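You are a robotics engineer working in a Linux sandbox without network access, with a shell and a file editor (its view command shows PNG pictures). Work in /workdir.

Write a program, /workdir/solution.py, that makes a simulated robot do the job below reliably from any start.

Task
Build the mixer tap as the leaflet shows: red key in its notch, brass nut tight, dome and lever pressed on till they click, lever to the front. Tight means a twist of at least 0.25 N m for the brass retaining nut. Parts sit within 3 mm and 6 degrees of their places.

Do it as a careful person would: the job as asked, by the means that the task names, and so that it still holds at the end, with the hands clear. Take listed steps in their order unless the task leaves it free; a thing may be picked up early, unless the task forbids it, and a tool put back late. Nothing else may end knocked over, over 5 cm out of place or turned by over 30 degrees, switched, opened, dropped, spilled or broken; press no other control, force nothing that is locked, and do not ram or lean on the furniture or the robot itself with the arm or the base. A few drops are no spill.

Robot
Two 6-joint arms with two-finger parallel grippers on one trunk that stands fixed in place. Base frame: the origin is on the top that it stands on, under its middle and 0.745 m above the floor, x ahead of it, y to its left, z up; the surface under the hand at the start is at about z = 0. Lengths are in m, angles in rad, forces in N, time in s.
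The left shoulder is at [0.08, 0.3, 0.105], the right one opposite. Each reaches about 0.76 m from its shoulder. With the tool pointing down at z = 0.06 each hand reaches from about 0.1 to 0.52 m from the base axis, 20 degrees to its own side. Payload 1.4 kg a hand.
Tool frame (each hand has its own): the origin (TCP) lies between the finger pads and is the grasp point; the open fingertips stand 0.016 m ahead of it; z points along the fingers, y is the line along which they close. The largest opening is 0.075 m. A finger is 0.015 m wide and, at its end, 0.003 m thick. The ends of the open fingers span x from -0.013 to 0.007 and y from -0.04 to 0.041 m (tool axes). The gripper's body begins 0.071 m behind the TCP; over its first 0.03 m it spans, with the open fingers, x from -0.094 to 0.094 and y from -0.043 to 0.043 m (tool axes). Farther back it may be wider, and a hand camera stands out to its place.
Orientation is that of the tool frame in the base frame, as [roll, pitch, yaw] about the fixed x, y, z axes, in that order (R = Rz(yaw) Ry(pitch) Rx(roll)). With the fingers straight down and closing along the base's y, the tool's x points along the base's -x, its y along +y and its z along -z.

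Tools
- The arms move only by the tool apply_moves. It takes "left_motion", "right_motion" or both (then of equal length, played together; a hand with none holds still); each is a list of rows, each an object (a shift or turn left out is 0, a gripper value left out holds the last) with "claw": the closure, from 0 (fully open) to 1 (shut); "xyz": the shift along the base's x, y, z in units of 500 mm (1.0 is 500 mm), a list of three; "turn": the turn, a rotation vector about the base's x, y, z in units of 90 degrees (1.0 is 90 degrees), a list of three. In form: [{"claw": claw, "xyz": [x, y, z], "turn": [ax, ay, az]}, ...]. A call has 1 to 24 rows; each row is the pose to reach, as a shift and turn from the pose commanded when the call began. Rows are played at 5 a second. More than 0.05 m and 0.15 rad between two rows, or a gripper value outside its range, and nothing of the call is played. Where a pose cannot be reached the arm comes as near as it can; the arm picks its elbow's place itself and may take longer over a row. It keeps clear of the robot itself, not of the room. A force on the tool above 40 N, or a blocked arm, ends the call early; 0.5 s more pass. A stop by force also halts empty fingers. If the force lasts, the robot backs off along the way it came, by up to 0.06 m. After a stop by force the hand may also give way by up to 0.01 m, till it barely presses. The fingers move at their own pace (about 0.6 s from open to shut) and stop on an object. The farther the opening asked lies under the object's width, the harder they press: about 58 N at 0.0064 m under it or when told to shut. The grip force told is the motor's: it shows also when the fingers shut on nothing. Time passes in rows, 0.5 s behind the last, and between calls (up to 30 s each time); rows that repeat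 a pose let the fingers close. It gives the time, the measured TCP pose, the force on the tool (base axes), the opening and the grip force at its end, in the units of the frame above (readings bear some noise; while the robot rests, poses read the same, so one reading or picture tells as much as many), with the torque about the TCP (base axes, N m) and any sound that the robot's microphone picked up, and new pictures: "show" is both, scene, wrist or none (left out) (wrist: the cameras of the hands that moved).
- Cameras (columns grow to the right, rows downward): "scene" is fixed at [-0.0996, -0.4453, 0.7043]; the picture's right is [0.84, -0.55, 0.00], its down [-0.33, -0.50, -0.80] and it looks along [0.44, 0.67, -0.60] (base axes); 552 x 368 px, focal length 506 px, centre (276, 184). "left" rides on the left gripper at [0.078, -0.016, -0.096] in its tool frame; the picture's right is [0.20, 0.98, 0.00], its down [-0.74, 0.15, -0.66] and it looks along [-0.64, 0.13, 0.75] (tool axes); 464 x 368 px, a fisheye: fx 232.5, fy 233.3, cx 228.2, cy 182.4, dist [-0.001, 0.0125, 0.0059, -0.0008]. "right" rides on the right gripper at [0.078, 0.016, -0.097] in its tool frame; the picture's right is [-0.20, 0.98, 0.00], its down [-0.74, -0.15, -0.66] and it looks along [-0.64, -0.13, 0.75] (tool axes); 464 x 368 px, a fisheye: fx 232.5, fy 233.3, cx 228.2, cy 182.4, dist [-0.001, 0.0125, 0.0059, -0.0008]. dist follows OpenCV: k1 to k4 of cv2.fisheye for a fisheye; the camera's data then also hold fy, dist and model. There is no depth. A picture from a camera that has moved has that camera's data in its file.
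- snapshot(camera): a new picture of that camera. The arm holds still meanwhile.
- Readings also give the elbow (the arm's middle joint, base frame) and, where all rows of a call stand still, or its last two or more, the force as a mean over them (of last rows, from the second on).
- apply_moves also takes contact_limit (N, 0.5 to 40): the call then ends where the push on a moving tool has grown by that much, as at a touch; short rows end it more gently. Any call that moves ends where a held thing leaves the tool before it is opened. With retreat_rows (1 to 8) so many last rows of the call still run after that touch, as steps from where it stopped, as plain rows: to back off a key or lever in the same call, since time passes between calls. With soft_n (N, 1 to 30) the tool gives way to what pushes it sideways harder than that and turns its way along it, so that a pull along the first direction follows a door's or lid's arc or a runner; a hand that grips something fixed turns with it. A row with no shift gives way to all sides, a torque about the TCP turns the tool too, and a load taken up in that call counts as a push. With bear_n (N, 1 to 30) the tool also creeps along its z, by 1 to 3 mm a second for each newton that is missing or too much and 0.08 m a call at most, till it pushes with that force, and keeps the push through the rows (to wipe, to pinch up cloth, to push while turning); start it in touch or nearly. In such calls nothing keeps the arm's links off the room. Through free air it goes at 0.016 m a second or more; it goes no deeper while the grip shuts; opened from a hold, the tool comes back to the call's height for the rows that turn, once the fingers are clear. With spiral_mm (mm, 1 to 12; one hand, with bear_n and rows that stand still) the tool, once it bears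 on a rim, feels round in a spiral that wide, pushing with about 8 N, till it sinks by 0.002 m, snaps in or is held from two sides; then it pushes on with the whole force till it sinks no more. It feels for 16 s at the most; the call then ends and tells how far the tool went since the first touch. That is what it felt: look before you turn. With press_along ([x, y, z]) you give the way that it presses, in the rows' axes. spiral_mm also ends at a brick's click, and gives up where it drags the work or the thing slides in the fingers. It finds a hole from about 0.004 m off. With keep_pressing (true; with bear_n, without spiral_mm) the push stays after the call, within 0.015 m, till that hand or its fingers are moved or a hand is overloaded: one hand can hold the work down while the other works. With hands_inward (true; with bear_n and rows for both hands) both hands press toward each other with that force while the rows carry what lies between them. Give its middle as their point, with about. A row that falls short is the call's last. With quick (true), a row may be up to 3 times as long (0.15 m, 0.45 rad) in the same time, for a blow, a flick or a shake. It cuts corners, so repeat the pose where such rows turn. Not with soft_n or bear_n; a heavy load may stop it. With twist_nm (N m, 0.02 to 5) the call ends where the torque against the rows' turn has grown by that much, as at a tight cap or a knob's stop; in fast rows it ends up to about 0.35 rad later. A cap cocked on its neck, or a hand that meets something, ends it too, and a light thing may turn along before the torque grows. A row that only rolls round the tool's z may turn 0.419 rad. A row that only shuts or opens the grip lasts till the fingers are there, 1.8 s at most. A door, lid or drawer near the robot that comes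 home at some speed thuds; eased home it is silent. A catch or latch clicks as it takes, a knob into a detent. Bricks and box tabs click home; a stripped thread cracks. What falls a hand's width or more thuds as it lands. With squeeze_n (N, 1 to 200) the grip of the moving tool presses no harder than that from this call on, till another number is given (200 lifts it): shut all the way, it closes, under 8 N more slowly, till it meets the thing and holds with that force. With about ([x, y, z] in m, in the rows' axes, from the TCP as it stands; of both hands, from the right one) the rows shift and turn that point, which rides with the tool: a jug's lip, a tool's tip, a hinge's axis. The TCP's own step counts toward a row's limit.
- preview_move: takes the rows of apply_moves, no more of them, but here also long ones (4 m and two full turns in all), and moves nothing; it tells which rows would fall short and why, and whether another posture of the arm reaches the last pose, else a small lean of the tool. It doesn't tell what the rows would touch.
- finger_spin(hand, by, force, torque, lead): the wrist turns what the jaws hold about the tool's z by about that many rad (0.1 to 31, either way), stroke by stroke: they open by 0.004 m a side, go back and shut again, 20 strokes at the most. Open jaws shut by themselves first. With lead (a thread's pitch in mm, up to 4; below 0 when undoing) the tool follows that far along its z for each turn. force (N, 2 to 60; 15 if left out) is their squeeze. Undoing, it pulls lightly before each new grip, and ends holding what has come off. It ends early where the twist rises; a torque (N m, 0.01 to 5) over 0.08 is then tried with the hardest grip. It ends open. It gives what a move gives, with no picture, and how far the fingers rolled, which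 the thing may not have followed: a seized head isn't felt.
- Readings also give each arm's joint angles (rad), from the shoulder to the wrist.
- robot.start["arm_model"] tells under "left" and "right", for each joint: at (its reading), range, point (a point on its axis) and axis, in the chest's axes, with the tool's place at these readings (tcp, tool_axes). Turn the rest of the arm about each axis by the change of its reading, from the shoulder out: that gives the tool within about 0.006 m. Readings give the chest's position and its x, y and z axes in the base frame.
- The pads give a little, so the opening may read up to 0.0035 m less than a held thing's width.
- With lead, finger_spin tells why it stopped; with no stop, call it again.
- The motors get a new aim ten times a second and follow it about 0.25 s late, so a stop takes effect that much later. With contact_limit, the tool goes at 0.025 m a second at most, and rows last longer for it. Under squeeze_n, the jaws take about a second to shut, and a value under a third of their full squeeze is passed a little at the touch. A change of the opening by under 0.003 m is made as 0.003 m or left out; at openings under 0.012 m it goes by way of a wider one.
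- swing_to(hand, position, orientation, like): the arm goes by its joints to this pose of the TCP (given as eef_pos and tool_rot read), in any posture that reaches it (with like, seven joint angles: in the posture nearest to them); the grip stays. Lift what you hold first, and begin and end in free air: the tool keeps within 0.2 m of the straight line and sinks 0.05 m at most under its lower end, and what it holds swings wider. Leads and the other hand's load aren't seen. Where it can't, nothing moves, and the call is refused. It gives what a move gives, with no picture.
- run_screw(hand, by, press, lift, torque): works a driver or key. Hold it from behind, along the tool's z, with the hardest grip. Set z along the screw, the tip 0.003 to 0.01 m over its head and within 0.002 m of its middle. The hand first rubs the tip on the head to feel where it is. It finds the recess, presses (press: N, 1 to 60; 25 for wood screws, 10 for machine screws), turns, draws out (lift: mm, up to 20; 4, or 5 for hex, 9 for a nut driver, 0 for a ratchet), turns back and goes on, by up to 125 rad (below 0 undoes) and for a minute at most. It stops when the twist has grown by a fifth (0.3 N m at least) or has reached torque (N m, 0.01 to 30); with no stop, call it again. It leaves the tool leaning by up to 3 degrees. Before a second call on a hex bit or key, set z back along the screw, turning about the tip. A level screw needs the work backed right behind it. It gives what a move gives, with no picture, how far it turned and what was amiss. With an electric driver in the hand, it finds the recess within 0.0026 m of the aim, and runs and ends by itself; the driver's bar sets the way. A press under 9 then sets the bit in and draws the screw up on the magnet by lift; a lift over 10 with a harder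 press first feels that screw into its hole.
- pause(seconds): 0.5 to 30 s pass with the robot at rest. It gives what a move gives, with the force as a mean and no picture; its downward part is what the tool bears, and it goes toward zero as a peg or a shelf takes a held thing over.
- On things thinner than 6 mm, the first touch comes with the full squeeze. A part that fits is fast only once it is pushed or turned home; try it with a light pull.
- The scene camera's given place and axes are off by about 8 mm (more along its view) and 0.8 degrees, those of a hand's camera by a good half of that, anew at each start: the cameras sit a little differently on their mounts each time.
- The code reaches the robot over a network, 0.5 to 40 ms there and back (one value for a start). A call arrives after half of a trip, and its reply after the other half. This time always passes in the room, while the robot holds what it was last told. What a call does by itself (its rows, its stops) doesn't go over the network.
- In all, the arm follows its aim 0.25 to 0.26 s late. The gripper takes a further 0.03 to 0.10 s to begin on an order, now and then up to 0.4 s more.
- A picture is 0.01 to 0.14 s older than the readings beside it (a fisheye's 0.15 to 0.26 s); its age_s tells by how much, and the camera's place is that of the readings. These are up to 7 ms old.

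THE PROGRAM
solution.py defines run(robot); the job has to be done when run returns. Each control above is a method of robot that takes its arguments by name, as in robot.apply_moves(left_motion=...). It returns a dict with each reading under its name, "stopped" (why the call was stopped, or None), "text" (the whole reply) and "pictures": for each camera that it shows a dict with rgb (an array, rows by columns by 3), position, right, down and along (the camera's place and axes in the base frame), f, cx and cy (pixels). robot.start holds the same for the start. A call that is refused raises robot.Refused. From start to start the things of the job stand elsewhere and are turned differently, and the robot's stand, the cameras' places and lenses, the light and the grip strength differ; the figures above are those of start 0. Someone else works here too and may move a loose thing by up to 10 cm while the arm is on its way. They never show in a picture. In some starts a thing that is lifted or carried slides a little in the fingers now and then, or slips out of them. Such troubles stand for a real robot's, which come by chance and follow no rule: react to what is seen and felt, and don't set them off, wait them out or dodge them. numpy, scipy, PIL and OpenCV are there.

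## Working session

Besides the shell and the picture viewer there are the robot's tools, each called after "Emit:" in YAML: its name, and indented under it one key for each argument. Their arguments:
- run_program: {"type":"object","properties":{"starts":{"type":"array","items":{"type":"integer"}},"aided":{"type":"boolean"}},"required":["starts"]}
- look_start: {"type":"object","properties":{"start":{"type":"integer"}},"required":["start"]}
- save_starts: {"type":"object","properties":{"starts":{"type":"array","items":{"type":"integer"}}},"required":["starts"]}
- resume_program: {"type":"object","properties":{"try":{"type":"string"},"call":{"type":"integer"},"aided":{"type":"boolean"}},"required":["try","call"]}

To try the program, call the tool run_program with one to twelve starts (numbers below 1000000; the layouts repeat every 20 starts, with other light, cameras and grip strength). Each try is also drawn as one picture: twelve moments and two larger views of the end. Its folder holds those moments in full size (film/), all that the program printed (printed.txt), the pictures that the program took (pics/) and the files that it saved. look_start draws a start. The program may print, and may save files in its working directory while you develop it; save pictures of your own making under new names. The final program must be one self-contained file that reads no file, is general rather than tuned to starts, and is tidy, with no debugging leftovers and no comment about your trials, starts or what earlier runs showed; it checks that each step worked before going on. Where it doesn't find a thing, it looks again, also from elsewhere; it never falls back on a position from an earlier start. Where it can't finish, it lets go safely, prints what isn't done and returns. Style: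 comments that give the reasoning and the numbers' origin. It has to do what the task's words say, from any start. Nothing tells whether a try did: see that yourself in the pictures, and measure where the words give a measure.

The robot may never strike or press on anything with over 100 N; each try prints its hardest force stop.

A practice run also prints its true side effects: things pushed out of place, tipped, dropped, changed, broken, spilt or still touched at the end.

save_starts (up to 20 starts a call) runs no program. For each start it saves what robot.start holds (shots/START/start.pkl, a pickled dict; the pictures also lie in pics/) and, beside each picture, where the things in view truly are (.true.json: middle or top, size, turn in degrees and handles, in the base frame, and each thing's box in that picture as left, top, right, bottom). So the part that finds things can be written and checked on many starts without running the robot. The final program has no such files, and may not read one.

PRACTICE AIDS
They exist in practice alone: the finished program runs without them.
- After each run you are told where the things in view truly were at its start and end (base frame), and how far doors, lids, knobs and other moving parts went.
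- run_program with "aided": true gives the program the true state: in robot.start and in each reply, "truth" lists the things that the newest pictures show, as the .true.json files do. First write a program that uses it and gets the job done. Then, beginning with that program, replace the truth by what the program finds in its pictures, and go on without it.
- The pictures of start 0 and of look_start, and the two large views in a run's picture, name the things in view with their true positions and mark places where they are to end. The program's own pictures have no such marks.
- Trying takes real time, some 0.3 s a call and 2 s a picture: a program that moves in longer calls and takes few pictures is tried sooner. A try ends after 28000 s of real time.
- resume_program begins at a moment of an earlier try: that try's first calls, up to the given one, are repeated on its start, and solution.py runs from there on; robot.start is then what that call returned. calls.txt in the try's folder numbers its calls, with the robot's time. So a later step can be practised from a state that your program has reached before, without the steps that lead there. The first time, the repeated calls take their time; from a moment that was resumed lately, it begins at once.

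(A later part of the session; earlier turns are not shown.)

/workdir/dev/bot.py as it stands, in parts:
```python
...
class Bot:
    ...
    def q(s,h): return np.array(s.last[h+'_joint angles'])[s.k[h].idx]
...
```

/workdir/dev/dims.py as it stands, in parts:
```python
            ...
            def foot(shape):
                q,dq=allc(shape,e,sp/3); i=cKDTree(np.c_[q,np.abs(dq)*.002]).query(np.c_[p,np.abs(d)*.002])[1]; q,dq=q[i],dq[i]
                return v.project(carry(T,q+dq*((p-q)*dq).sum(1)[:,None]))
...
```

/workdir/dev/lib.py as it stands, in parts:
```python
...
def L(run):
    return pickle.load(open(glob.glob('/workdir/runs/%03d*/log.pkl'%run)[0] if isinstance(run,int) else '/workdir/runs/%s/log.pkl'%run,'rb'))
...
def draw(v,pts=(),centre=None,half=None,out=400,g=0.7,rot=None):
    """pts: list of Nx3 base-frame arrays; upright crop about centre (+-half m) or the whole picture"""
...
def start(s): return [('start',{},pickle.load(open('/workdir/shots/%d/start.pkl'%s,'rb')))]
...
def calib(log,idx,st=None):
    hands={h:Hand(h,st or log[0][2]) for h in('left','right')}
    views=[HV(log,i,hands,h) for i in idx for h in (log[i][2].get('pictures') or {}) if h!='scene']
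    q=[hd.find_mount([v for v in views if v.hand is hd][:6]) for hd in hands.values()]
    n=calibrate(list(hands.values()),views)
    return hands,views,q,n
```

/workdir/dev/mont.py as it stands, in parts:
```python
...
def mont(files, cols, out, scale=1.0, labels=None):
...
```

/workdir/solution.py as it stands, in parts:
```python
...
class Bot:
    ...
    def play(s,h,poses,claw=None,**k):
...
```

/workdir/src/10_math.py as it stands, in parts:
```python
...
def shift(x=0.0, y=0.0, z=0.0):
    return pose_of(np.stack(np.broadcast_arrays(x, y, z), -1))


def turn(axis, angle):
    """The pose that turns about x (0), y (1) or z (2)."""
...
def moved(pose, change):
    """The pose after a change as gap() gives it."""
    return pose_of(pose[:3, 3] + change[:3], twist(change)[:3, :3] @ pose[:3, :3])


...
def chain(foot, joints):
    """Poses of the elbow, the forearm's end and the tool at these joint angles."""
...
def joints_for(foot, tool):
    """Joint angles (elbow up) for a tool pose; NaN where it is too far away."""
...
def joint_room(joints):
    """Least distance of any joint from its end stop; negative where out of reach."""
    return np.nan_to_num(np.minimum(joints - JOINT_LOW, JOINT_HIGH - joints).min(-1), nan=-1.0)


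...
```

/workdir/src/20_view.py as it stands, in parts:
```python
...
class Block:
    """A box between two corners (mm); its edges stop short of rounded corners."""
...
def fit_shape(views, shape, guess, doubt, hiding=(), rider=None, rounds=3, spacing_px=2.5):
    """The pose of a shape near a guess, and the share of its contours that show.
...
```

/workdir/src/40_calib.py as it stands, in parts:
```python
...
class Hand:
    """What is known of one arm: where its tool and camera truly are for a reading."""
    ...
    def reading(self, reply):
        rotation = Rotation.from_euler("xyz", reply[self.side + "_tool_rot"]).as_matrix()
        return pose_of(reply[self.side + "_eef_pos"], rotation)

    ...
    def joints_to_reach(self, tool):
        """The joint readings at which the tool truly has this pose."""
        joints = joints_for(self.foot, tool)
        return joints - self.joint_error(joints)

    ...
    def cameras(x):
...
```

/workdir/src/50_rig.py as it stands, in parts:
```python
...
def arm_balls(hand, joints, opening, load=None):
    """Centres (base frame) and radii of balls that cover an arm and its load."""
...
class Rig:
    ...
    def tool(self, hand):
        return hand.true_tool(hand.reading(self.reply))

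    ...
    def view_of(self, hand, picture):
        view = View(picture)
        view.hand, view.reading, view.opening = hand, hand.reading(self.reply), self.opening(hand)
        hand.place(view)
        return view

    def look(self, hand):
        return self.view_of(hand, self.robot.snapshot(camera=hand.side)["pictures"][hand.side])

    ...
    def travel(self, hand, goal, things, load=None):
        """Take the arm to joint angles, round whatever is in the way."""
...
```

View /workdir/start0/pics/000_scene.png

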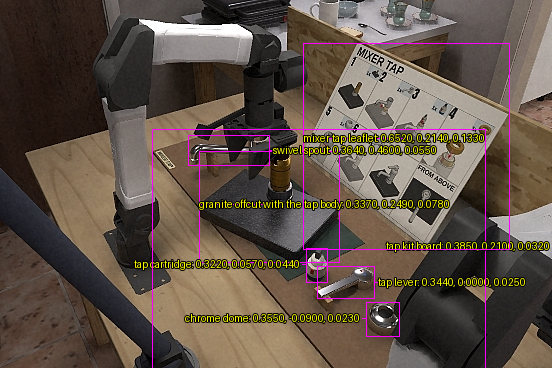

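```bash
cd /workdir; cat shots/0/pics/000_scene.true.json | python3 -c "import json,sys; d=json.load(sys.stdin); print(type(d)); [print(x) for x in (d if isinstance(d,list) else d.items())]"; cat dev/mont.py; cat solution.py | tail -30; ls runs/005_start0; tail -20 runs/005_start0/printed.txt
```

```text
<class 'dict'>
('time_s', 0.0)
('things', [{'name': 'granite offcut with the tap body', 'centre': [0.337, 0.249, 0.078], 'size': [0.25, 0.17, 0.133], 'yaw': -67.0, 'tilt': 0, 'foot_top_z': [0.011, 0.144], 'box': [199, 151, 339, 262]}, {'name': 'swivel spout', 'centre': [0.364, 0.46, 0.055], 'size': [0.051, 0.213, 0.091], 'yaw': -90.0, 'tilt': 0, 'foot_top_z': [0.009, 0.1], 'box': [188, 135, 269, 165]}, {'name': 'tap cartridge', 'centre': [0.322, 0.057, 0.044], 'size': [0.035, 0.038, 0.067], 'yaw': -64.0, 'tilt': 4, 'foot_top_z': [0.008, 0.079], 'box': [306, 248, 327, 282]}, {'name': 'brass retaining nut', 'centre': [0.455, -0.09, 0.016], 'size': [0.048, 0.048, 0.014], 'yaw': -90.0, 'tilt': 0, 'foot_top_z': [0.009, 0.023]}, {'name': 'chrome dome', 'centre': [0.355, -0.09, 0.023], 'size': [0.056, 0.056, 0.028], 'yaw': -90.0, 'tilt': 0, 'foot_top_z': [0.009, 0.038], 'box': [366, 302, 399, 336]}, {'name': 'tap lever', 'centre': [0.344, 0.0, 0.025], 'size': [0.041, 0.122, 0.031], 'yaw': -90.0, 'tilt': 0, 'foot_top_z': [0.009, 0.04], 'box': [317, 266, 374, 298]}, {'name': 'tap kit board', 'centre': [0.385, 0.21, 0.032], 'size': [0.84, 0.31, 0.064], 'yaw': -90.0, 'tilt': 0, 'foot_top_z': [0.0, 0.064], 'box': [152, 129, 485, 368]}, {'name': 'mixer tap leaflet', 'centre': [0.652, 0.214, 0.133], 'size': [0.42, 0.193, 0.265], 'yaw': -90.0, 'tilt': 0, 'foot_top_z': [0.0, 0.265], 'box': [303, 43, 509, 249]}])
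import sys, cv2, numpy as np
def mont(files, cols, out, scale=1.0, labels=None):
    ims=[cv2.imread(f) if isinstance(f,str) else f for f in files]
    ims=[cv2.resize(i,None,fx=scale,fy=scale,interpolation=cv2.INTER_CUBIC) for i in ims]
    h=max(i.shape[0] for i in ims); w=max(i.shape[1] for i in ims)
    rows=(len(ims)+cols-1)//cols
    M=np.zeros((rows*h,cols*w,3),np.uint8)
    for k,i in enumerate(ims):
        r,c=divmod(k,cols); M[r*h:r*h+i.shape[0],c*w:c*w+i.shape[1]]=i
        l=labels[k] if labels else (files[k][-28:] if isinstance(files[k],str) else str(k))
        cv2.putText(M,str(l),(c*w+4,r*h+14),0,0.45,(0,255,255),1)
    cv2.imwrite(out,M)
if __name__=='__main__':
    mont(sys.argv[4:],int(sys.argv[2]),sys.argv[1],float(sys.argv[3]))
        q=s.solve(h,p,R)
        if q is None: print('no ik',h,p); return None
        r=s.jmove(h,q,**kw)
        for i in range(fix): r=s.line(h,p,R,hold=1)
        return r
    def grip(s,h,claw,**kw):
        return s.call('apply_moves',**{h+'_motion':[{'claw':claw}]*2},**kw)
    def snap(s,c): return s.call('snapshot',camera=c)
    def save(s): pickle.dump(s.log,open('log.pkl','wb'))
def run(robot):
    b=Bot(robot); D=np.radians; h='right'; out=[]
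    try:
        b.go(h,[0.36,-0.2,0.16],tool_R(D(20),D(22)))
        b.go(h,[0.35,-0.14,0.17],tool_R(D(20),D(22)),fix=0)
        p0=b.pose(h)[0]; q0=b.q(h); c=np.zeros(3)
        def step(rows,tag):
            nonlocal c
            b.call('apply_moves',**{h+'_motion':[{'xyz':list(np.array(d)/0.5)} for d in rows]}); c=c+rows[-1]
            print(tag,(c*1000).round(1),((b.pose(h)[0]-p0)*1000).round(1),((b.q(h)-q0)*1000).round(0),b.last[h+'_contact_force'],b.last['time_s'])
        for ax in range(3):
            e=np.eye(3)[ax]*0.001
            for s in [1]*6+[-1]*12+[1]*6: step([e*s],'ax%d'%ax)
        b.call('pause',seconds=3); print('pause',((b.pose(h)[0]-p0)*1000).round(1))
        rng=np.random.default_rng(0)
        for t in range(8):
            d=rng.normal(size=3)*0.01; step([d,0*d],'away')
            u=np.array([1,-1,1.]) if t%2 else np.array([1,1,-1.])
            step([u*0.005*(-1)**i*(1-i/8) for i in range(9)],'dither')
    finally:
        b.save()
calls.txt
film
film.png
log.pkl
pics
printed.txt
solution.py
88 left lever front 0.0397 57.7 [-0.4, 0.3, -2.0]
91 left lever under 0.0397 58.2 [1.4, 0.5, -1.4]
99 !! None ['right hand out of reach, approached as far as the arm can: row 2 (row 2: the arm would meet the other arm; short by 0.012 m and 0.052 rad)', "right joints allow a turn about the tool's z of: [1.571, 0.0]"]
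100 !! None ['right hand out of reach, approached as far as the arm can: row 1 (row 1: the arm would meet the other arm; short by 0.022 m and 0.087 rad)', "right joints allow a turn about the tool's z of: [1.571, 0.0]"]
101 !! None ['right hand out of reach, approached as far as the arm can: row 1 (row 1: the arm would meet the other arm; short by 0.023 m and 0.087 rad)', "right joints allow a turn about the tool's z of: [1.571, 0.0]"]
102 !! None ['right hand out of reach, approached as far as the arm can: row 1 (row 1: the arm would meet the other arm; short by 0.028 m and 0.087 rad)', "right joints allow a turn about the tool's z of: [1.571, 0.0]"]
103 !! None ['right hand out of reach, approached as far as the arm can: row 1 (row 1: the arm would meet the other arm; short by 0.031 m and 0.087 rad)', "right joints allow a turn about the tool's z of: [1.571, 0.0]"]
104 right cart before 0.0748 0.1 [1.5, 2.2, 0.8]
106 right cart gripped 0.0 40.9 [-0.1, -0.7, -0.2]
107 !! None ['right hand out of reach, approached as far as the arm can: row 1 (row 1: the arm would meet the other arm; short by 0.021 m and 0.087 rad)', "right joints allow a turn about the tool's z of: [1.571, 0.0]"]
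110 right cart held 0.0 40.6 [4.6, 6.1, 2.3]
111 left cart side 0.0 40.6 [4.6, 6.1, 2.3]
114 left cart front 0.0 40.0 [4.1, 3.7, 3.0]
117 left cart under 0.0 41.0 [-1.8, 1.1, -0.6]
119 !! None ['right hand out of reach, approached as far as the arm can: row 3 (row 3: the arm would meet the other arm; short by 0.026 m and 0.087 rad)', "right joints allow a turn about the tool's z of: [2.094, 0.0]"]
120 !! None ['right hand out of reach, approached as far as the arm can: row 1 (row 1: the arm would meet the other arm; short by 0.035 m and 0.105 rad)', "right joints allow a turn about the tool's z of: [2.094, 0.0]"]
121 !! None ['right hand out of reach, approached as far as the arm can: row 1 (row 1: the arm would meet the other arm; short by 0.033 m and 0.105 rad)', "right joints allow a turn about the tool's z of: [2.094, 0.0]"]
122 !! None ['right hand out of reach, approached as far as the arm can: row 1 (row 1: the arm would meet the other arm; short by 0.023 m and 0.07 rad)', "right joints allow a turn about the tool's z of: [2.094, 0.0]"]
123 !! None ["right hand out of reach, approached as far as the arm can: row 1 (row 1: the arm can't take that pose from this posture; short by 0.0 m and 0.087 rad)", "right joints allow a turn about the tool's z of: [2.094, -0.349]"]
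124 !! None ['right hand out of reach, approached as far as the arm can: row 1 (row 1: the arm would meet the other arm; short by 0.051 m and 0.052 rad)', "right joints allow a turn about the tool's z of: [2.094, -0.175]"]
```

```bash
cd /workdir; cat > /tmp/a.py <<'E'
exec(open('dev/lib.py').read())
for s in range(20):
    st=start(s)[0][2]
    T={}
    for c in('scene','left','right'):
        for t in json.load(open('shots/%d/pics/000_%s.true.json'%(s,c)))['things']: T[t['name']]=t
    o=[]
    for h in('left','right'):
        H=Hand(h,st); p=H.reading(st); q=joints_for(H.foot,p)
        o.append('%s %s lean %2.0f q0 %.2f roll %.2f foot %s'%(h[0],p[:3,3].round(2),np.degrees(np.arccos(-p[2,2])),q[0],q[5],H.foot.round(3)))
    t=T.get('granite offcut with the tap body')
    b=None
    if t:
        a=np.radians(t['yaw']); b=np.array(t['centre'][:2])+0.045*np.array([-np.sin(a),np.cos(a)])
    print(s,' | '.join(o),None if b is None else b.round(2),t and t['yaw'],len(T))
E
python3 /tmp/a.py
```

```text
0 l [0.3  0.3  0.13] lean  1 q0 -0.01 roll 0.01 foot [ 0.06  0.3  -0.  ] | r [ 0.4  -0.3   0.12] lean  3 q0 0.01 roll -0.01 foot [ 0.06 -0.3  -0.  ] [0.38 0.27] -67.0 8
1 l [0.4  0.3  0.11] lean  2 q0 -0.01 roll 0.01 foot [0.06 0.3  0.  ] | r [ 0.4  -0.3   0.12] lean  2 q0 0.01 roll -0.00 foot [ 0.06 -0.3   0.  ] [0.26 0.08] 145.0 8
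2 l [0.4 0.3 0.1] lean  1 q0 -0.01 roll 0.01 foot [0.06 0.3  0.  ] | r [ 0.4  -0.3   0.12] lean  2 q0 0.01 roll -0.01 foot [ 0.06 -0.3   0.  ] [0.28 0.13] 2.0 8
3 l [0.39 0.3  0.11] lean  2 q0 -0.01 roll 0.01 foot [0.06 0.3  0.  ] | r [ 0.4  -0.3   0.12] lean  2 q0 0.01 roll -0.01 foot [ 0.06 -0.3   0.  ] [0.36 0.11] -123.0 8
4 l [0.4  0.3  0.11] lean  1 q0 -0.01 roll 0.01 foot [ 0.06  0.3  -0.  ] | r [ 0.19 -0.63  0.12] lean  1 q0 -1.09 roll 1.08 foot [ 0.06 -0.3  -0.  ] [ 0.25 -0.19] 127.0 6
5 l [0.4  0.3  0.11] lean  2 q0 -0.01 roll 0.00 foot [ 0.06  0.3  -0.  ] | r [ 0.39 -0.3   0.12] lean  3 q0 0.01 roll -0.01 foot [ 0.06 -0.3  -0.  ] [0.32 0.09] -2.0 8
6 l [0.4  0.3  0.11] lean  1 q0 -0.01 roll 0.01 foot [0.06 0.3  0.  ] | r [ 0.4  -0.3   0.12] lean  2 q0 0.01 roll -0.01 foot [ 0.06 -0.3   0.  ] [0.37 0.14] -45.0 8
7 l [0.4  0.3  0.11] lean  1 q0 -0.01 roll 0.01 foot [ 0.06  0.3  -0.  ] | r [ 0.4  -0.3   0.12] lean  2 q0 0.01 roll -0.01 foot [ 0.06 -0.3  -0.  ] [0.36 0.13] 8.0 8
8 l [0.4  0.3  0.11] lean  2 q0 -0.01 roll 0.01 foot [0.06 0.3  0.  ] | r [ 0.4  -0.3   0.12] lean  2 q0 0.01 roll -0.01 foot [ 0.06 -0.3   0.  ] [0.39 0.21] -15.0 8
9 l [0.4  0.3  0.11] lean  1 q0 -0.01 roll 0.01 foot [ 0.06  0.3  -0.  ] | r [ 0.4  -0.3   0.12] lean  2 q0 0.01 roll -0.01 foot [ 0.06 -0.3  -0.  ] [0.23 0.17] 106.0 8
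10 l [0.4  0.3  0.11] lean  2 q0 -0.01 roll 0.01 foot [0.06 0.3  0.  ] | r [ 0.4  -0.3   0.12] lean  2 q0 0.01 roll -0.01 foot [ 0.06 -0.3   0.  ] [ 0.32 -0.06] 166.0 8
11 l [0.4  0.3  0.11] lean  1 q0 -0.01 roll 0.01 foot [0.06 0.3  0.  ] | r [ 0.4  -0.3   0.12] lean  2 q0 0.01 roll 0.01 foot [ 0.06 -0.3   0.  ] [0.4  0.17] -90.0 8
12 l [0.4  0.3  0.12] lean  1 q0 -0.01 roll 0.01 foot [0.06 0.3  0.  ] | r [ 0.4  -0.3   0.13] lean  1 q0 0.01 roll -0.01 foot [ 0.06 -0.3   0.  ] [0.3  0.17] 55.0 8
13 l [0.4  0.3  0.11] lean  1 q0 -0.01 roll 0.01 foot [0.06 0.3  0.  ] | r [ 0.4  -0.3   0.12] lean  3 q0 0.01 roll -0.01 foot [ 0.06 -0.3   0.  ] [0.38 0.1 ] -168.0 8
14 l [0.4  0.3  0.11] lean  2 q0 -0.01 roll 0.01 foot [0.06 0.3  0.  ] | r [ 0.39 -0.3   0.12] lean  3 q0 0.01 roll -0.01 foot [ 0.06 -0.3   0.  ] [0.29 0.12] 87.0 8
15 l [0.4  0.3  0.11] lean  2 q0 -0.01 roll 0.01 foot [0.06 0.3  0.  ] | r [ 0.4  -0.3   0.12] lean  2 q0 0.01 roll -0.01 foot [ 0.06 -0.3   0.  ] [0.35 0.09] -167.0 8
16 l [0.4  0.3  0.11] lean  2 q0 -0.01 roll 0.01 foot [0.06 0.3  0.  ] | r [ 0.4  -0.3   0.12] lean  2 q0 0.01 roll -0.01 foot [ 0.06 -0.3   0.  ] [0.33 0.19] -90.0 8
17 l [0.4  0.3  0.11] lean  2 q0 -0.01 roll 0.01 foot [0.06 0.3  0.  ] | r [ 0.4  -0.3   0.12] lean  2 q0 0.01 roll -0.01 foot [ 0.06 -0.3   0.  ] [ 0.29 -0.11] 91.0 8
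18 l [0.4  0.3  0.11] lean  2 q0 -0.01 roll 0.01 foot [0.06 0.3  0.  ] | r [ 0.4  -0.3   0.12] lean  2 q0 0.01 roll -0.01 foot [ 0.06 -0.3   0.  ] [0.32 0.15] 15.0 8
19 l [0.4 0.3 0.1] lean  1 q0 -0.01 roll 0.01 foot [0.06 0.3  0.  ] | r [ 0.4  -0.3   0.12] lean  2 q0 0.01 roll -0.01 foot [ 0.06 -0.3   0.  ] [0.32 0.15] 25.0 8
```

```bash
cd /workdir; cat > /tmp/a.py <<'E'
exec(open('dev/lib.py').read())
S=np.array([[0.69,-0.04,-0.13,-0.14,-0.28,-1.7], [-0.87,0.08,-0.21,-0.18,0.29,0.61], [-0.32,0.21,-0.18,-0.6,-1.19,1.28], [0.0,-0.1,-0.95,-0.13,-1.08,1.29], [0.34,-0.16,-0.23,-0.22,0.26,1.66], [-0.11,0.56,-0.73,-0.3,-0.95,1.67]])
st=start(1)[0][2]
for side,m in(('left',np.ones(6)),('right',np.array([-1,1,1,1,-1,-1]))):
  H=Hand(side,st)
  for q in S*m:
    T=chain(H.foot,q)[2]; C=T@H.mount; c,r=arm_balls(H,q,OPEN)
    hit=C[:3,3]+C[:3,2]*(-C[2,3]/C[2,2])
    print(T[:3,3].round(3),'cam',C[:3,3].round(3),C[:3,2].round(2),'hit',hit[:2].round(2),'minz %.3f maxx %.3f'%((c[:,2]-r).min(),(c[:,0]+r).max()))
E
python3 /tmp/a.py
```

```text
[0.31  0.501 0.237] cam [0.224 0.563 0.303] [ 0.7  -0.51 -0.5 ] hit [0.65 0.25] minz 0.208 maxx 0.362
[0.281 0.074 0.219] cam [0.169 0.078 0.275] [ 0.91 -0.03 -0.42] hit [0.77 0.06] minz 0.201 maxx 0.337
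[0.351 0.024 0.328] cam [0.308 0.102 0.416] [ 0.36 -0.6  -0.72] hit [ 0.52 -0.24] minz 0.266 maxx 0.461
[0.225 0.133 0.555] cam [0.116 0.181 0.593] [ 0.88 -0.35 -0.31] hit [ 1.81 -0.5 ] minz 0.318 maxx 0.277
[0.367 0.409 0.315] cam [0.377 0.308 0.388] [-0.11  0.81 -0.57] hit [0.3  0.86] minz 0.278 maxx 0.407
[0.496 0.09  0.311] cam [0.467 0.128 0.427] [ 0.23 -0.27 -0.93] hit [0.57 0.  ] minz 0.268 maxx 0.562
[ 0.31  -0.501  0.237] cam [ 0.224 -0.564  0.302] [ 0.7   0.51 -0.5 ] hit [ 0.64 -0.26] minz 0.208 maxx 0.362
[ 0.281 -0.074  0.219] cam [ 0.169 -0.078  0.275] [ 0.91  0.03 -0.42] hit [ 0.76 -0.06] minz 0.201 maxx 0.337
[ 0.351 -0.024  0.328] cam [ 0.308 -0.101  0.416] [ 0.36  0.6  -0.72] hit [0.51 0.25] minz 0.266 maxx 0.461
[ 0.225 -0.134  0.555] cam [ 0.116 -0.181  0.593] [ 0.88  0.36 -0.31] hit [1.8 0.5] minz 0.318 maxx 0.277
[ 0.367 -0.409  0.315] cam [ 0.378 -0.309  0.388] [-0.11 -0.81 -0.57] hit [ 0.3  -0.86] minz 0.278 maxx 0.407
[ 0.496 -0.09   0.311] cam [ 0.468 -0.127  0.427] [ 0.22  0.27 -0.94] hit [ 0.57 -0.  ] minz 0.268 maxx 0.562
```

```bash
cd /workdir; cat > src/60_survey.py <<'E'


# ---------------------------------------------------------------- the first look round

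# Postures of the left arm that keep the hand above 0.19 m, over the tallest
# part, and together show the whole board from several sides. The first is also
# where an idle arm waits, well off to its own side.
SURVEY = np.array([[0.69, -0.04, -0.13, -0.14, -0.28, -1.7], [-0.87, 0.08, -0.21, -0.18, 0.29, 0.61],
                   [-0.32, 0.21, -0.18, -0.6, -1.19, 1.28], [-0.11, 0.56, -0.73, -0.3, -0.95, 1.67],
                   [0.0, -0.1, -0.95, -0.13, -1.08, 1.29], [0.34, -0.16, -0.23, -0.22, 0.26, 1.66]])
MIRROR = np.array([-1, 1, 1, 1, -1, -1])
UNKNOWN = [([Block((-500, -900, -100), (900, 900, 150))], np.eye(4))]


def postures(hand):
    return SURVEY * (MIRROR if hand.side == "right" else 1)


def rise(rig, hand, height):
    """Take the TCP straight up, tipping the fingers outward as far as the arm needs."""
    start = rig.tool(hand)
    out = np.arctan2(*(start[:2, 3] - hand.foot[:2])[::-1])
    axis = np.array([np.sin(out), -np.cos(out), 0])
    path, tip = [], 0.0
    for lift in np.linspace(0, height - start[2, 3], int((height - start[2, 3]) / 0.015) + 2)[1:]:
        tips = tip + np.arange(0, 0.13, 0.01)
        joints = hand.joints_to_reach(np.array([moved(start, np.r_[0, 0, lift, axis * t]) for t in tips]))
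        best = np.argmax(np.minimum(joint_room(joints), JOINT_MARGIN))
        tip = tips[best]
        path.append(joints[best])
    return rig.play(hand, path)


def survey(rig):
    """Pictures of the whole board from both hands' cameras."""
    views = [rig.view_of(hand, rig.robot.start["pictures"][hand.side]) for hand in rig.hands]
    for hand in rig.hands:
        rise(rig, hand, 0.2)
        rig.travel(hand, postures(hand)[0], UNKNOWN)
    for hand in rig.hands:
        for joints in np.roll(postures(hand), -1, 0):
            rig.travel(hand, joints, UNKNOWN)
            views.append(rig.look(hand))
    return views
E
cat > dev/rec.py <<'E'


import pickle, time, traceback
class Rec:
    def __init__(s, robot):
        s.r = robot; s.start = robot.start; s.Refused = robot.Refused; s.log = [('start', {}, robot.start)]
    def __getattr__(s, name):
        f = getattr(s.r, name)
        def g(**kw):
            r = f(**kw); s.log.append((name, kw, r))
            t = r.get('text', '')
            if r.get('stopped') or 'out of reach' in t: print('  [%d] !!' % (len(s.log) - 1), r.get('stopped'), [l[:200] for l in t.split('\n') if 'out of reach' in l])
            return r
        return g
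    def save(s): pickle.dump(s.log, open('log.pkl', 'wb'))
np.set_printoptions(precision=4, suppress=True, linewidth=170)
_inner = globals().get('run')
def run(robot):
    rec = Rec(robot)
    try: (globals().get('dev') or _inner)(rec)
    except Exception: traceback.print_exc(limit=-4); print(traceback.format_exc(limit=-4)[-1500:])
    finally: rec.save()
E
cat > build.sh <<'E'
#!/bin/bash
# build.sh            -> final program
# build.sh rec        -> final program + recorder
# build.sh NAME       -> sources + recorder + dev/NAME.py (defines dev(robot))
cd /workdir
if [ -z "$1" ]; then cat src/*.py > solution.py
elif [ "$1" = rec ]; then cat src/*.py dev/rec.py > solution.py
else cat src/*.py dev/rec.py dev/$1.py > solution.py; fi
python3 -m py_compile solution.py && wc -l solution.py
E
chmod +x build.sh
cat > dev/s1.py <<'E'
def dev(robot):
    rig = Rig(robot)
    t=time.process_time()
    views = survey(rig)
    print('t', rig.reply['time_s'], time.process_time()-t)
E
./build.sh s1
```

```text
907 solution.py
```

Emit:
run_program:
  starts: [1]
  aided: true

```text
start 1: the program ran to its end; ended at 54 s after 30 calls; force stops 0; side effects: none; picture: runs/007_start1/film.png
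truly, at the start (base frame, m): granite offcut with the tap body middle [0.282, 0.118, 0.078], turned 145.0 degrees; swivel spout middle [0.385, 0.404, 0.037], turned 51.0 degrees; tap cartridge middle [0.396, -0.082, 0.043], turned -90.0 degrees; brass retaining nut middle [0.398, -0.172, 0.016], turned -90.0 degrees; chrome dome middle [0.306, -0.195, 0.023], turned 166.0 degrees; tap lever middle [0.287, -0.083, 0.025], turned -90.0 degrees; tap kit board middle [0.327, 0.127, 0.032], turned -90.0 degrees; mixer tap leaflet middle [0.6, 0.089, 0.133], turned -90.0 degrees
truly, at the end (base frame, m): granite offcut with the tap body middle [0.282, 0.118, 0.078], turned 145.0 degrees; swivel spout middle [0.385, 0.404, 0.037], turned 51.0 degrees; tap cartridge middle [0.396, -0.082, 0.043], turned -90.0 degrees; brass retaining nut middle [0.398, -0.172, 0.016], turned -90.0 degrees; chrome dome middle [0.306, -0.195, 0.023], turned 166.0 degrees; tap lever middle [0.287, -0.083, 0.025], turned -90.0 degrees; tap kit board middle [0.327, 0.127, 0.032], turned -90.0 degrees
t 53.6 0.28933631000000004
```

```bash
cd /workdir; cat > /tmp/a.py <<'E'
exec(open('dev/lib.py').read())
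log=L(7)
idx=[i for i,l in enumerate(log) if l[2].get('pictures')]
t=time.time(); hands,views,q,n=calib(log,idx); print(idx,q,n,time.time()-t)
for h in hands.values(): print(np.degrees(h.offsets).round(2),h.sag)
mont([draw(v,out=330) for v in views],4,'viz/a.png')
print(log[idx[2]][2].keys()); print([t['name'] for t in log[idx[2]][2].get('truth',[])])
E
python3 /tmp/a.py
```

```text
[0, 6, 8, 10, 12, 14, 17, 19, 21, 23, 25, 27, 30] [np.float64(0.6839203696003687), np.float64(0.7007616424389119)] 618 2.1797800064086914
[-1.47 -0.33  1.29 -2.07 -0.54 -0.49] [ 0.0107  0.0199 -0.0616]
[-1.66 -1.05  2.1   0.39  1.96 -1.55] [0.0277 0.0056 0.0925]
dict_keys(['stopped', 'text', 'taken', 'truth', 'pictures'])
['granite offcut with the tap body', 'swivel spout', 'tap cartridge', 'brass retaining nut', 'chrome dome', 'tap lever', 'tap kit board', 'mixer tap leaflet']
```

View /workdir/viz/a.png

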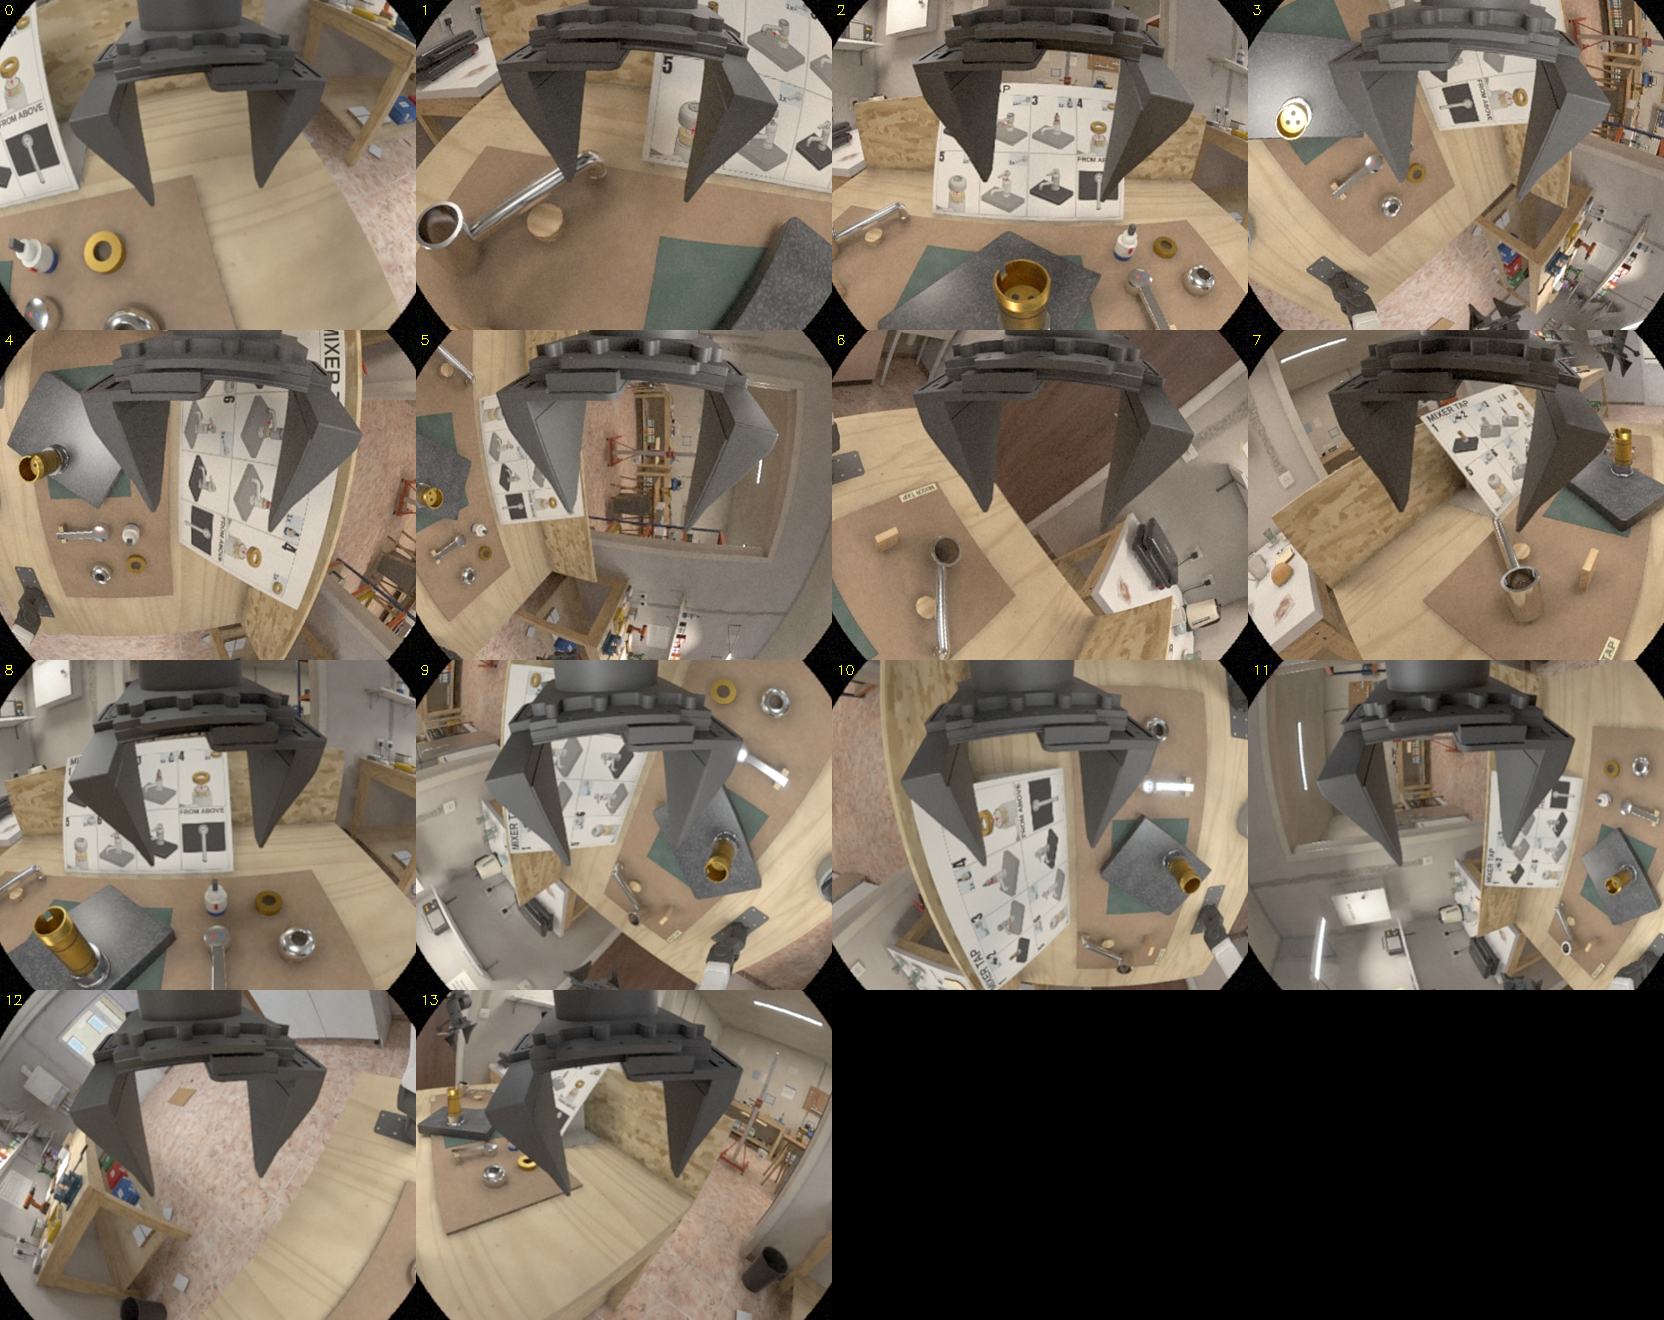

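```bash
cd /workdir; cat > /tmp/a.py <<'E'
exec(open('dev/lib.py').read())
log=L(7)
idx=[i for i,l in enumerate(log) if l[2].get('pictures')]
hands,views,q,n=calib(log,idx)
T={t['name']:t for t in log[idx[2]][2]['truth']}
for k,t in T.items(): print(t)
t=T['granite offcut with the tap body']
tap=shift(*t['centre'][:2],RIM_Z)@turn(2,t['yaw']*DEG)@shift(y=0.0453)
t0=time.time(); p,s=fit_shape(views,SLAB+BODY,tap,[.008,.008,.003,.01,.01,.05]); print(gap(tap,p),s,time.time()-t0)
for nm,P in(('brass retaining nut',NUT),('chrome dome',DOME),('tap cartridge',CARTRIDGE),('tap lever',LEVER)):
    t=T[nm]; g=shift(*t['centre'][:2],BOARD_Z)@turn(2,t['yaw']*DEG)@shift(y={'tap lever':.0405,'tap cartridge':.0015}.get(nm,0))
    t0=time.time(); p,s=fit_shape(views,P.shape,g,[.008,.008,.003,0,0,.1*P.keyed]); print(nm,gap(g,p),s,time.time()-t0)
E
python3 /tmp/a.py
```

```text
{'name': 'granite offcut with the tap body', 'centre': [0.282, 0.118, 0.078], 'size': [0.25, 0.17, 0.133], 'yaw': 145.0, 'tilt': 0, 'foot_top_z': [0.011, 0.144]}
{'name': 'swivel spout', 'centre': [0.385, 0.404, 0.037], 'size': [0.051, 0.213, 0.091], 'yaw': 51.0, 'tilt': 16, 'foot_top_z': [-0.036, 0.111]}
{'name': 'tap cartridge', 'centre': [0.396, -0.082, 0.043], 'size': [0.035, 0.038, 0.067], 'yaw': -90.0, 'tilt': 0, 'foot_top_z': [0.009, 0.076]}
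{'name': 'brass retaining nut', 'centre': [0.398, -0.172, 0.016], 'size': [0.048, 0.048, 0.014], 'yaw': -90.0, 'tilt': 0, 'foot_top_z': [0.009, 0.023]}
{'name': 'chrome dome', 'centre': [0.306, -0.195, 0.023], 'size': [0.056, 0.056, 0.028], 'yaw': 166.0, 'tilt': 0, 'foot_top_z': [0.009, 0.038]}
{'name': 'tap lever', 'centre': [0.287, -0.083, 0.025], 'size': [0.041, 0.122, 0.031], 'yaw': -90.0, 'tilt': 0, 'foot_top_z': [0.009, 0.04]}
{'name': 'tap kit board', 'centre': [0.327, 0.127, 0.032], 'size': [0.84, 0.31, 0.064], 'yaw': -90.0, 'tilt': 0, 'foot_top_z': [0.0, 0.064]}
{'name': 'mixer tap leaflet', 'centre': [0.6, 0.089, 0.133], 'size': [0.42, 0.193, 0.265], 'yaw': -90.0, 'tilt': 0, 'foot_top_z': [0.0, 0.265]}
[-0.0029 -0.003  -0.0011  0.0126  0.0185 -0.0125] 0.435710726295289 2.2209312915802
brass retaining nut [-0.0103 -0.005  -0.0047  0.      0.      0.    ] 0.6108672115069892 0.21648740768432617
chrome dome [-0.0107 -0.002  -0.0026  0.      0.      0.    ] 0.3798223759042418 0.1801319122314453
tap cartridge [-0.0078 -0.0051 -0.0029  0.      0.     -0.0403] 0.5322520127385292 0.5274386405944824
tap lever [-0.0096 -0.0026 -0.001   0.      0.     -0.0256] 0.4058938761737118 0.44864678382873535
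```

Emit:
run_program:
  starts: [0,2,3,4,5,6,7,8,9,10]
  aided: true

```text
start 0: the program ran to its end; ended at 54 s after 30 calls; force stops 0; side effects: none; picture: runs/008_start0/film.png
truly, at the start (base frame, m): granite offcut with the tap body middle [0.337, 0.249, 0.078], turned -67.0 degrees; swivel spout middle [0.364, 0.46, 0.055], turned -90.0 degrees; tap cartridge middle [0.322, 0.057, 0.044], turned -64.0 degrees; brass retaining nut middle [0.455, -0.09, 0.016], turned -90.0 degrees; chrome dome middle [0.355, -0.09, 0.023], turned -90.0 degrees; tap lever middle [0.344, 0.0, 0.025], turned -90.0 degrees; tap kit board middle [0.385, 0.21, 0.032], turned -90.0 degrees; mixer tap leaflet middle [0.652, 0.214, 0.133], turned -90.0 degrees
truly, at the end (base frame, m): granite offcut with the tap body middle [0.337, 0.249, 0.078], turned -67.0 degrees; swivel spout middle [0.364, 0.46, 0.055], turned -90.0 degrees; tap cartridge middle [0.322, 0.057, 0.044], turned -64.0 degrees; chrome dome middle [0.355, -0.09, 0.023], turned -90.0 degrees; tap lever middle [0.344, 0.0, 0.025], turned -90.0 degrees; tap kit board middle [0.385, 0.21, 0.032], turned -90.0 degrees
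t 53.8 0.42848284000000003

start 2: the program ran to its end; ended at 54 s after 30 calls; force stops 0; side effects: none; picture: runs/008_start2/film.png
truly, at the start (base frame, m): granite offcut with the tap body middle [0.277, 0.084, 0.078], turned 2.0 degrees; swivel spout middle [0.415, 0.421, 0.034], turned 94.0 degrees; tap cartridge middle [0.431, -0.067, 0.043], turned -99.0 degrees; brass retaining nut middle [0.405, -0.19, 0.016], turned -90.0 degrees; chrome dome middle [0.305, -0.19, 0.023], turned -90.0 degrees; tap lever middle [0.294, -0.1, 0.025], turned -90.0 degrees; tap kit board middle [0.335, 0.11, 0.032], turned -90.0 degrees; mixer tap leaflet middle [0.599, 0.114, 0.133], turned -88.0 degrees
truly, at the end (base frame, m): granite offcut with the tap body middle [0.277, 0.084, 0.078], turned 2.0 degrees; swivel spout middle [0.415, 0.421, 0.034], turned 94.0 degrees; tap cartridge middle [0.431, -0.067, 0.043], turned -99.0 degrees; brass retaining nut middle [0.405, -0.19, 0.016], turned -90.0 degrees; chrome dome middle [0.305, -0.19, 0.023], turned -90.0 degrees; tap lever middle [0.294, -0.1, 0.025], turned -90.0 degrees; tap kit board middle [0.335, 0.11, 0.032], turned -90.0 degrees
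t 53.9 0.39449087000000005

start 3: the program ran to its end; ended at 54 s after 30 calls; force stops 0; side effects: none; picture: runs/008_start3/film.png
truly, at the start (base frame, m): granite offcut with the tap body middle [0.321, 0.135, 0.078], turned -123.0 degrees; swivel spout middle [0.415, 0.47, 0.034], turned -142.0 degrees; tap cartridge middle [0.509, -0.084, 0.043], turned -102.0 degrees; brass retaining nut middle [0.464, -0.181, 0.016], turned -143.0 degrees; chrome dome middle [0.337, -0.211, 0.023], turned -113.0 degrees; tap lever middle [0.344, -0.1, 0.025], turned -90.0 degrees; tap kit board middle [0.385, 0.11, 0.032], turned -90.0 degrees; mixer tap leaflet middle [0.643, 0.11, 0.133], turned -90.0 degrees
truly, at the end (base frame, m): granite offcut with the tap body middle [0.321, 0.135, 0.078], turned -123.0 degrees; swivel spout middle [0.415, 0.47, 0.034], turned -142.0 degrees; tap cartridge middle [0.509, -0.084, 0.043], turned -102.0 degrees; brass retaining nut middle [0.464, -0.181, 0.016], turned -143.0 degrees; chrome dome middle [0.337, -0.211, 0.023], turned -113.0 degrees; tap lever middle [0.344, -0.1, 0.025], turned -90.0 degrees
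t 53.6 0.438797101

start 4: the program ran to its end; ended at 54 s after 30 calls; force stops 0; side effects: none; picture: runs/008_start4/film.png
truly, at the start (base frame, m): granite offcut with the tap body middle [0.282, -0.167, 0.078], turned 127.0 degrees; swivel spout middle [0.421, 0.133, 0.037], turned -175.0 degrees; tap cartridge middle [0.391, -0.394, 0.043], turned -91.0 degrees; brass retaining nut middle [0.409, -0.471, 0.016], turned -155.0 degrees; chrome dome middle [0.292, -0.483, 0.023], turned -91.0 degrees; tap lever middle [0.282, -0.393, 0.025], turned -91.0 degrees
truly, at the end (base frame, m): granite offcut with the tap body middle [0.282, -0.167, 0.078], turned 127.0 degrees; swivel spout middle [0.421, 0.133, 0.037], turned -175.0 degrees; tap cartridge middle [0.391, -0.394, 0.043], turned -91.0 degrees; brass retaining nut middle [0.409, -0.471, 0.016], turned -155.0 degrees; chrome dome middle [0.292, -0.483, 0.023], turned -91.0 degrees; tap lever middle [0.282, -0.393, 0.025], turned -91.0 degrees; tap kit board middle [0.325, -0.183, 0.032], turned -91.0 degrees; mixer tap leaflet middle [0.608, -0.251, 0.133], turned -90.0 degrees
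t 54.3 0.44826557

start 5: the program ran to its end; ended at 54 s after 30 calls; force stops 0; side effects: none; picture: runs/008_start5/film.png
truly, at the start (base frame, m): granite offcut with the tap body middle [0.323, 0.041, 0.078], turned -2.0 degrees; swivel spout middle [0.455, 0.331, 0.036], turned 79.0 degrees; tap cartridge middle [0.448, -0.11, 0.043], turned -119.0 degrees; brass retaining nut middle [0.455, -0.24, 0.016], turned -90.0 degrees; chrome dome middle [0.349, -0.222, 0.023], turned -25.0 degrees; tap lever middle [0.344, -0.15, 0.025], turned -90.0 degrees; tap kit board middle [0.385, 0.06, 0.032], turned -90.0 degrees; mixer tap leaflet middle [0.643, 0.06, 0.133], turned -90.0 degrees
truly, at the end (base frame, m): granite offcut with the tap body middle [0.323, 0.041, 0.078], turned -2.0 degrees; swivel spout middle [0.455, 0.331, 0.036], turned 79.0 degrees; tap cartridge middle [0.448, -0.11, 0.043], turned -119.0 degrees; brass retaining nut middle [0.455, -0.24, 0.016], turned -90.0 degrees; chrome dome middle [0.349, -0.222, 0.023], turned -25.0 degrees; tap lever middle [0.344, -0.15, 0.025], turned -90.0 degrees
t 54.4 0.44077445899999995

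start 6: the program ran to its end; ended at 53 s after 30 calls; force stops 0; side effects: none; picture: runs/008_start6/film.png
truly, at the start (base frame, m): granite offcut with the tap body middle [0.341, 0.111, 0.078], turned -45.0 degrees; swivel spout middle [0.329, 0.413, 0.037], turned -169.0 degrees; tap cartridge middle [0.43, -0.085, 0.043], turned 102.0 degrees; brass retaining nut middle [0.443, -0.18, 0.016], turned -24.0 degrees; chrome dome middle [0.336, -0.198, 0.023], turned -91.0 degrees; tap lever middle [0.326, -0.108, 0.025], turned -91.0 degrees; tap kit board middle [0.369, 0.102, 0.032], turned -91.0 degrees; mixer tap leaflet middle [0.647, 0.077, 0.133], turned -90.0 degrees
truly, at the end (base frame, m): granite offcut with the tap body middle [0.341, 0.111, 0.078], turned -45.0 degrees; swivel spout middle [0.329, 0.413, 0.037], turned -169.0 degrees; tap cartridge middle [0.43, -0.085, 0.043], turned 102.0 degrees; chrome dome middle [0.336, -0.198, 0.023], turned -91.0 degrees; tap lever middle [0.326, -0.108, 0.025], turned -91.0 degrees
t 53.0 0.42623143999999996

start 7: the program ran to its end; ended at 55 s after 30 calls; force stops 0; side effects: none; picture: runs/008_start7/film.png
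truly, at the start (base frame, m): granite offcut with the tap body middle [0.369, 0.087, 0.078], turned 8.0 degrees; swivel spout middle [0.369, 0.49, 0.037], turned 94.0 degrees; tap cartridge middle [0.433, -0.043, 0.043], turned -88.0 degrees; brass retaining nut middle [0.445, -0.112, 0.016], turned 36.0 degrees; chrome dome middle [0.338, -0.137, 0.023], turned -88.0 degrees; tap lever middle [0.324, -0.047, 0.025], turned -88.0 degrees; tap kit board middle [0.357, 0.164, 0.032], turned -88.0 degrees; mixer tap leaflet middle [0.644, 0.157, 0.133], turned -89.0 degrees
truly, at the end (base frame, m): granite offcut with the tap body middle [0.369, 0.087, 0.078], turned 8.0 degrees; swivel spout middle [0.369, 0.49, 0.037], turned 94.0 degrees; tap cartridge middle [0.433, -0.043, 0.043], turned -88.0 degrees; brass retaining nut middle [0.445, -0.112, 0.016], turned 36.0 degrees; chrome dome middle [0.338, -0.137, 0.023], turned -88.0 degrees; tap lever middle [0.324, -0.047, 0.025], turned -88.0 degrees; tap kit board middle [0.357, 0.164, 0.032], turned -88.0 degrees
t 54.6 0.44343510999999997

start 8: the program ran to its end; ended at 54 s after 30 calls; force stops 0; side effects: none; picture: runs/008_start8/film.png
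truly, at the start (base frame, m): granite offcut with the tap body middle [0.378, 0.163, 0.078], turned -15.0 degrees; swivel spout middle [0.455, 0.445, 0.037], turned 12.0 degrees; tap cartridge middle [0.453, 0.0, 0.043], turned -90.0 degrees; brass retaining nut middle [0.455, -0.09, 0.016], turned -90.0 degrees; chrome dome middle [0.355, -0.09, 0.023], turned -90.0 degrees; tap lever middle [0.344, 0.0, 0.025], turned -90.0 degrees; tap kit board middle [0.385, 0.21, 0.032], turned -90.0 degrees; mixer tap leaflet middle [0.65, 0.157, 0.133], turned -88.0 degrees
truly, at the end (base frame, m): granite offcut with the tap body middle [0.378, 0.163, 0.078], turned -15.0 degrees; swivel spout middle [0.455, 0.445, 0.037], turned 12.0 degrees; tap cartridge middle [0.453, 0.0, 0.043], turned -90.0 degrees; brass retaining nut middle [0.455, -0.09, 0.016], turned -90.0 degrees; chrome dome middle [0.355, -0.09, 0.023], turned -90.0 degrees; tap lever middle [0.344, 0.0, 0.025], turned -90.0 degrees; tap kit board middle [0.385, 0.21, 0.032], turned -90.0 degrees
t 53.9 0.43169429

start 9: the program ran to its end; ended at 54 s after 30 calls; force stops 0; side effects: none; picture: runs/008_start9/film.png
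truly, at the start (base frame, m): granite offcut with the tap body middle [0.277, 0.183, 0.078], turned 106.0 degrees; swivel spout middle [0.376, 0.501, 0.037], turned -170.0 degrees; tap cartridge middle [0.442, 0.015, 0.043], turned 70.0 degrees; brass retaining nut middle [0.411, -0.069, 0.016], turned 135.0 degrees; chrome dome middle [0.305, -0.09, 0.023], turned -90.0 degrees; tap lever middle [0.287, -0.017, 0.025], turned -80.0 degrees; tap kit board middle [0.335, 0.21, 0.032], turned -90.0 degrees; mixer tap leaflet middle [0.595, 0.17, 0.133], turned -90.0 degrees
truly, at the end (base frame, m): granite offcut with the tap body middle [0.277, 0.183, 0.078], turned 106.0 degrees; swivel spout middle [0.376, 0.501, 0.037], turned -170.0 degrees; tap cartridge middle [0.442, 0.015, 0.043], turned 70.0 degrees; brass retaining nut middle [0.411, -0.069, 0.016], turned 135.0 degrees; chrome dome middle [0.305, -0.09, 0.023], turned -90.0 degrees; tap lever middle [0.287, -0.017, 0.025], turned -80.0 degrees; tap kit board middle [0.335, 0.21, 0.032], turned -90.0 degrees
t 53.8 0.453361769

start 10: the program ran to its end; ended at 54 s after 30 calls; force stops 0; side effects: none; picture: runs/008_start10/film.png
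truly, at the start (base frame, m): granite offcut with the tap body middle [0.335, -0.018, 0.078], turned 166.0 degrees; swivel spout middle [0.367, 0.243, 0.043], turned 60.0 degrees; tap cartridge middle [0.321, -0.167, 0.045], turned 6.0 degrees; brass retaining nut middle [0.453, -0.326, 0.016], turned -18.0 degrees; chrome dome middle [0.339, -0.346, 0.023], turned -90.0 degrees; tap lever middle [0.388, -0.227, 0.025], turned 88.0 degrees; tap kit board middle [0.368, -0.046, 0.032], turned -90.0 degrees; mixer tap leaflet middle [0.657, 0.006, 0.133], turned -90.0 degrees
truly, at the end (base frame, m): granite offcut with the tap body middle [0.335, -0.018, 0.078], turned 166.0 degrees; swivel spout middle [0.367, 0.243, 0.043], turned 60.0 degrees; tap cartridge middle [0.321, -0.167, 0.045], turned 6.0 degrees; brass retaining nut middle [0.453, -0.326, 0.016], turned -18.0 degrees; chrome dome middle [0.339, -0.346, 0.023], turned -90.0 degrees; tap lever middle [0.388, -0.227, 0.025], turned 88.0 degrees
t 54.0 0.4607535399999999
```

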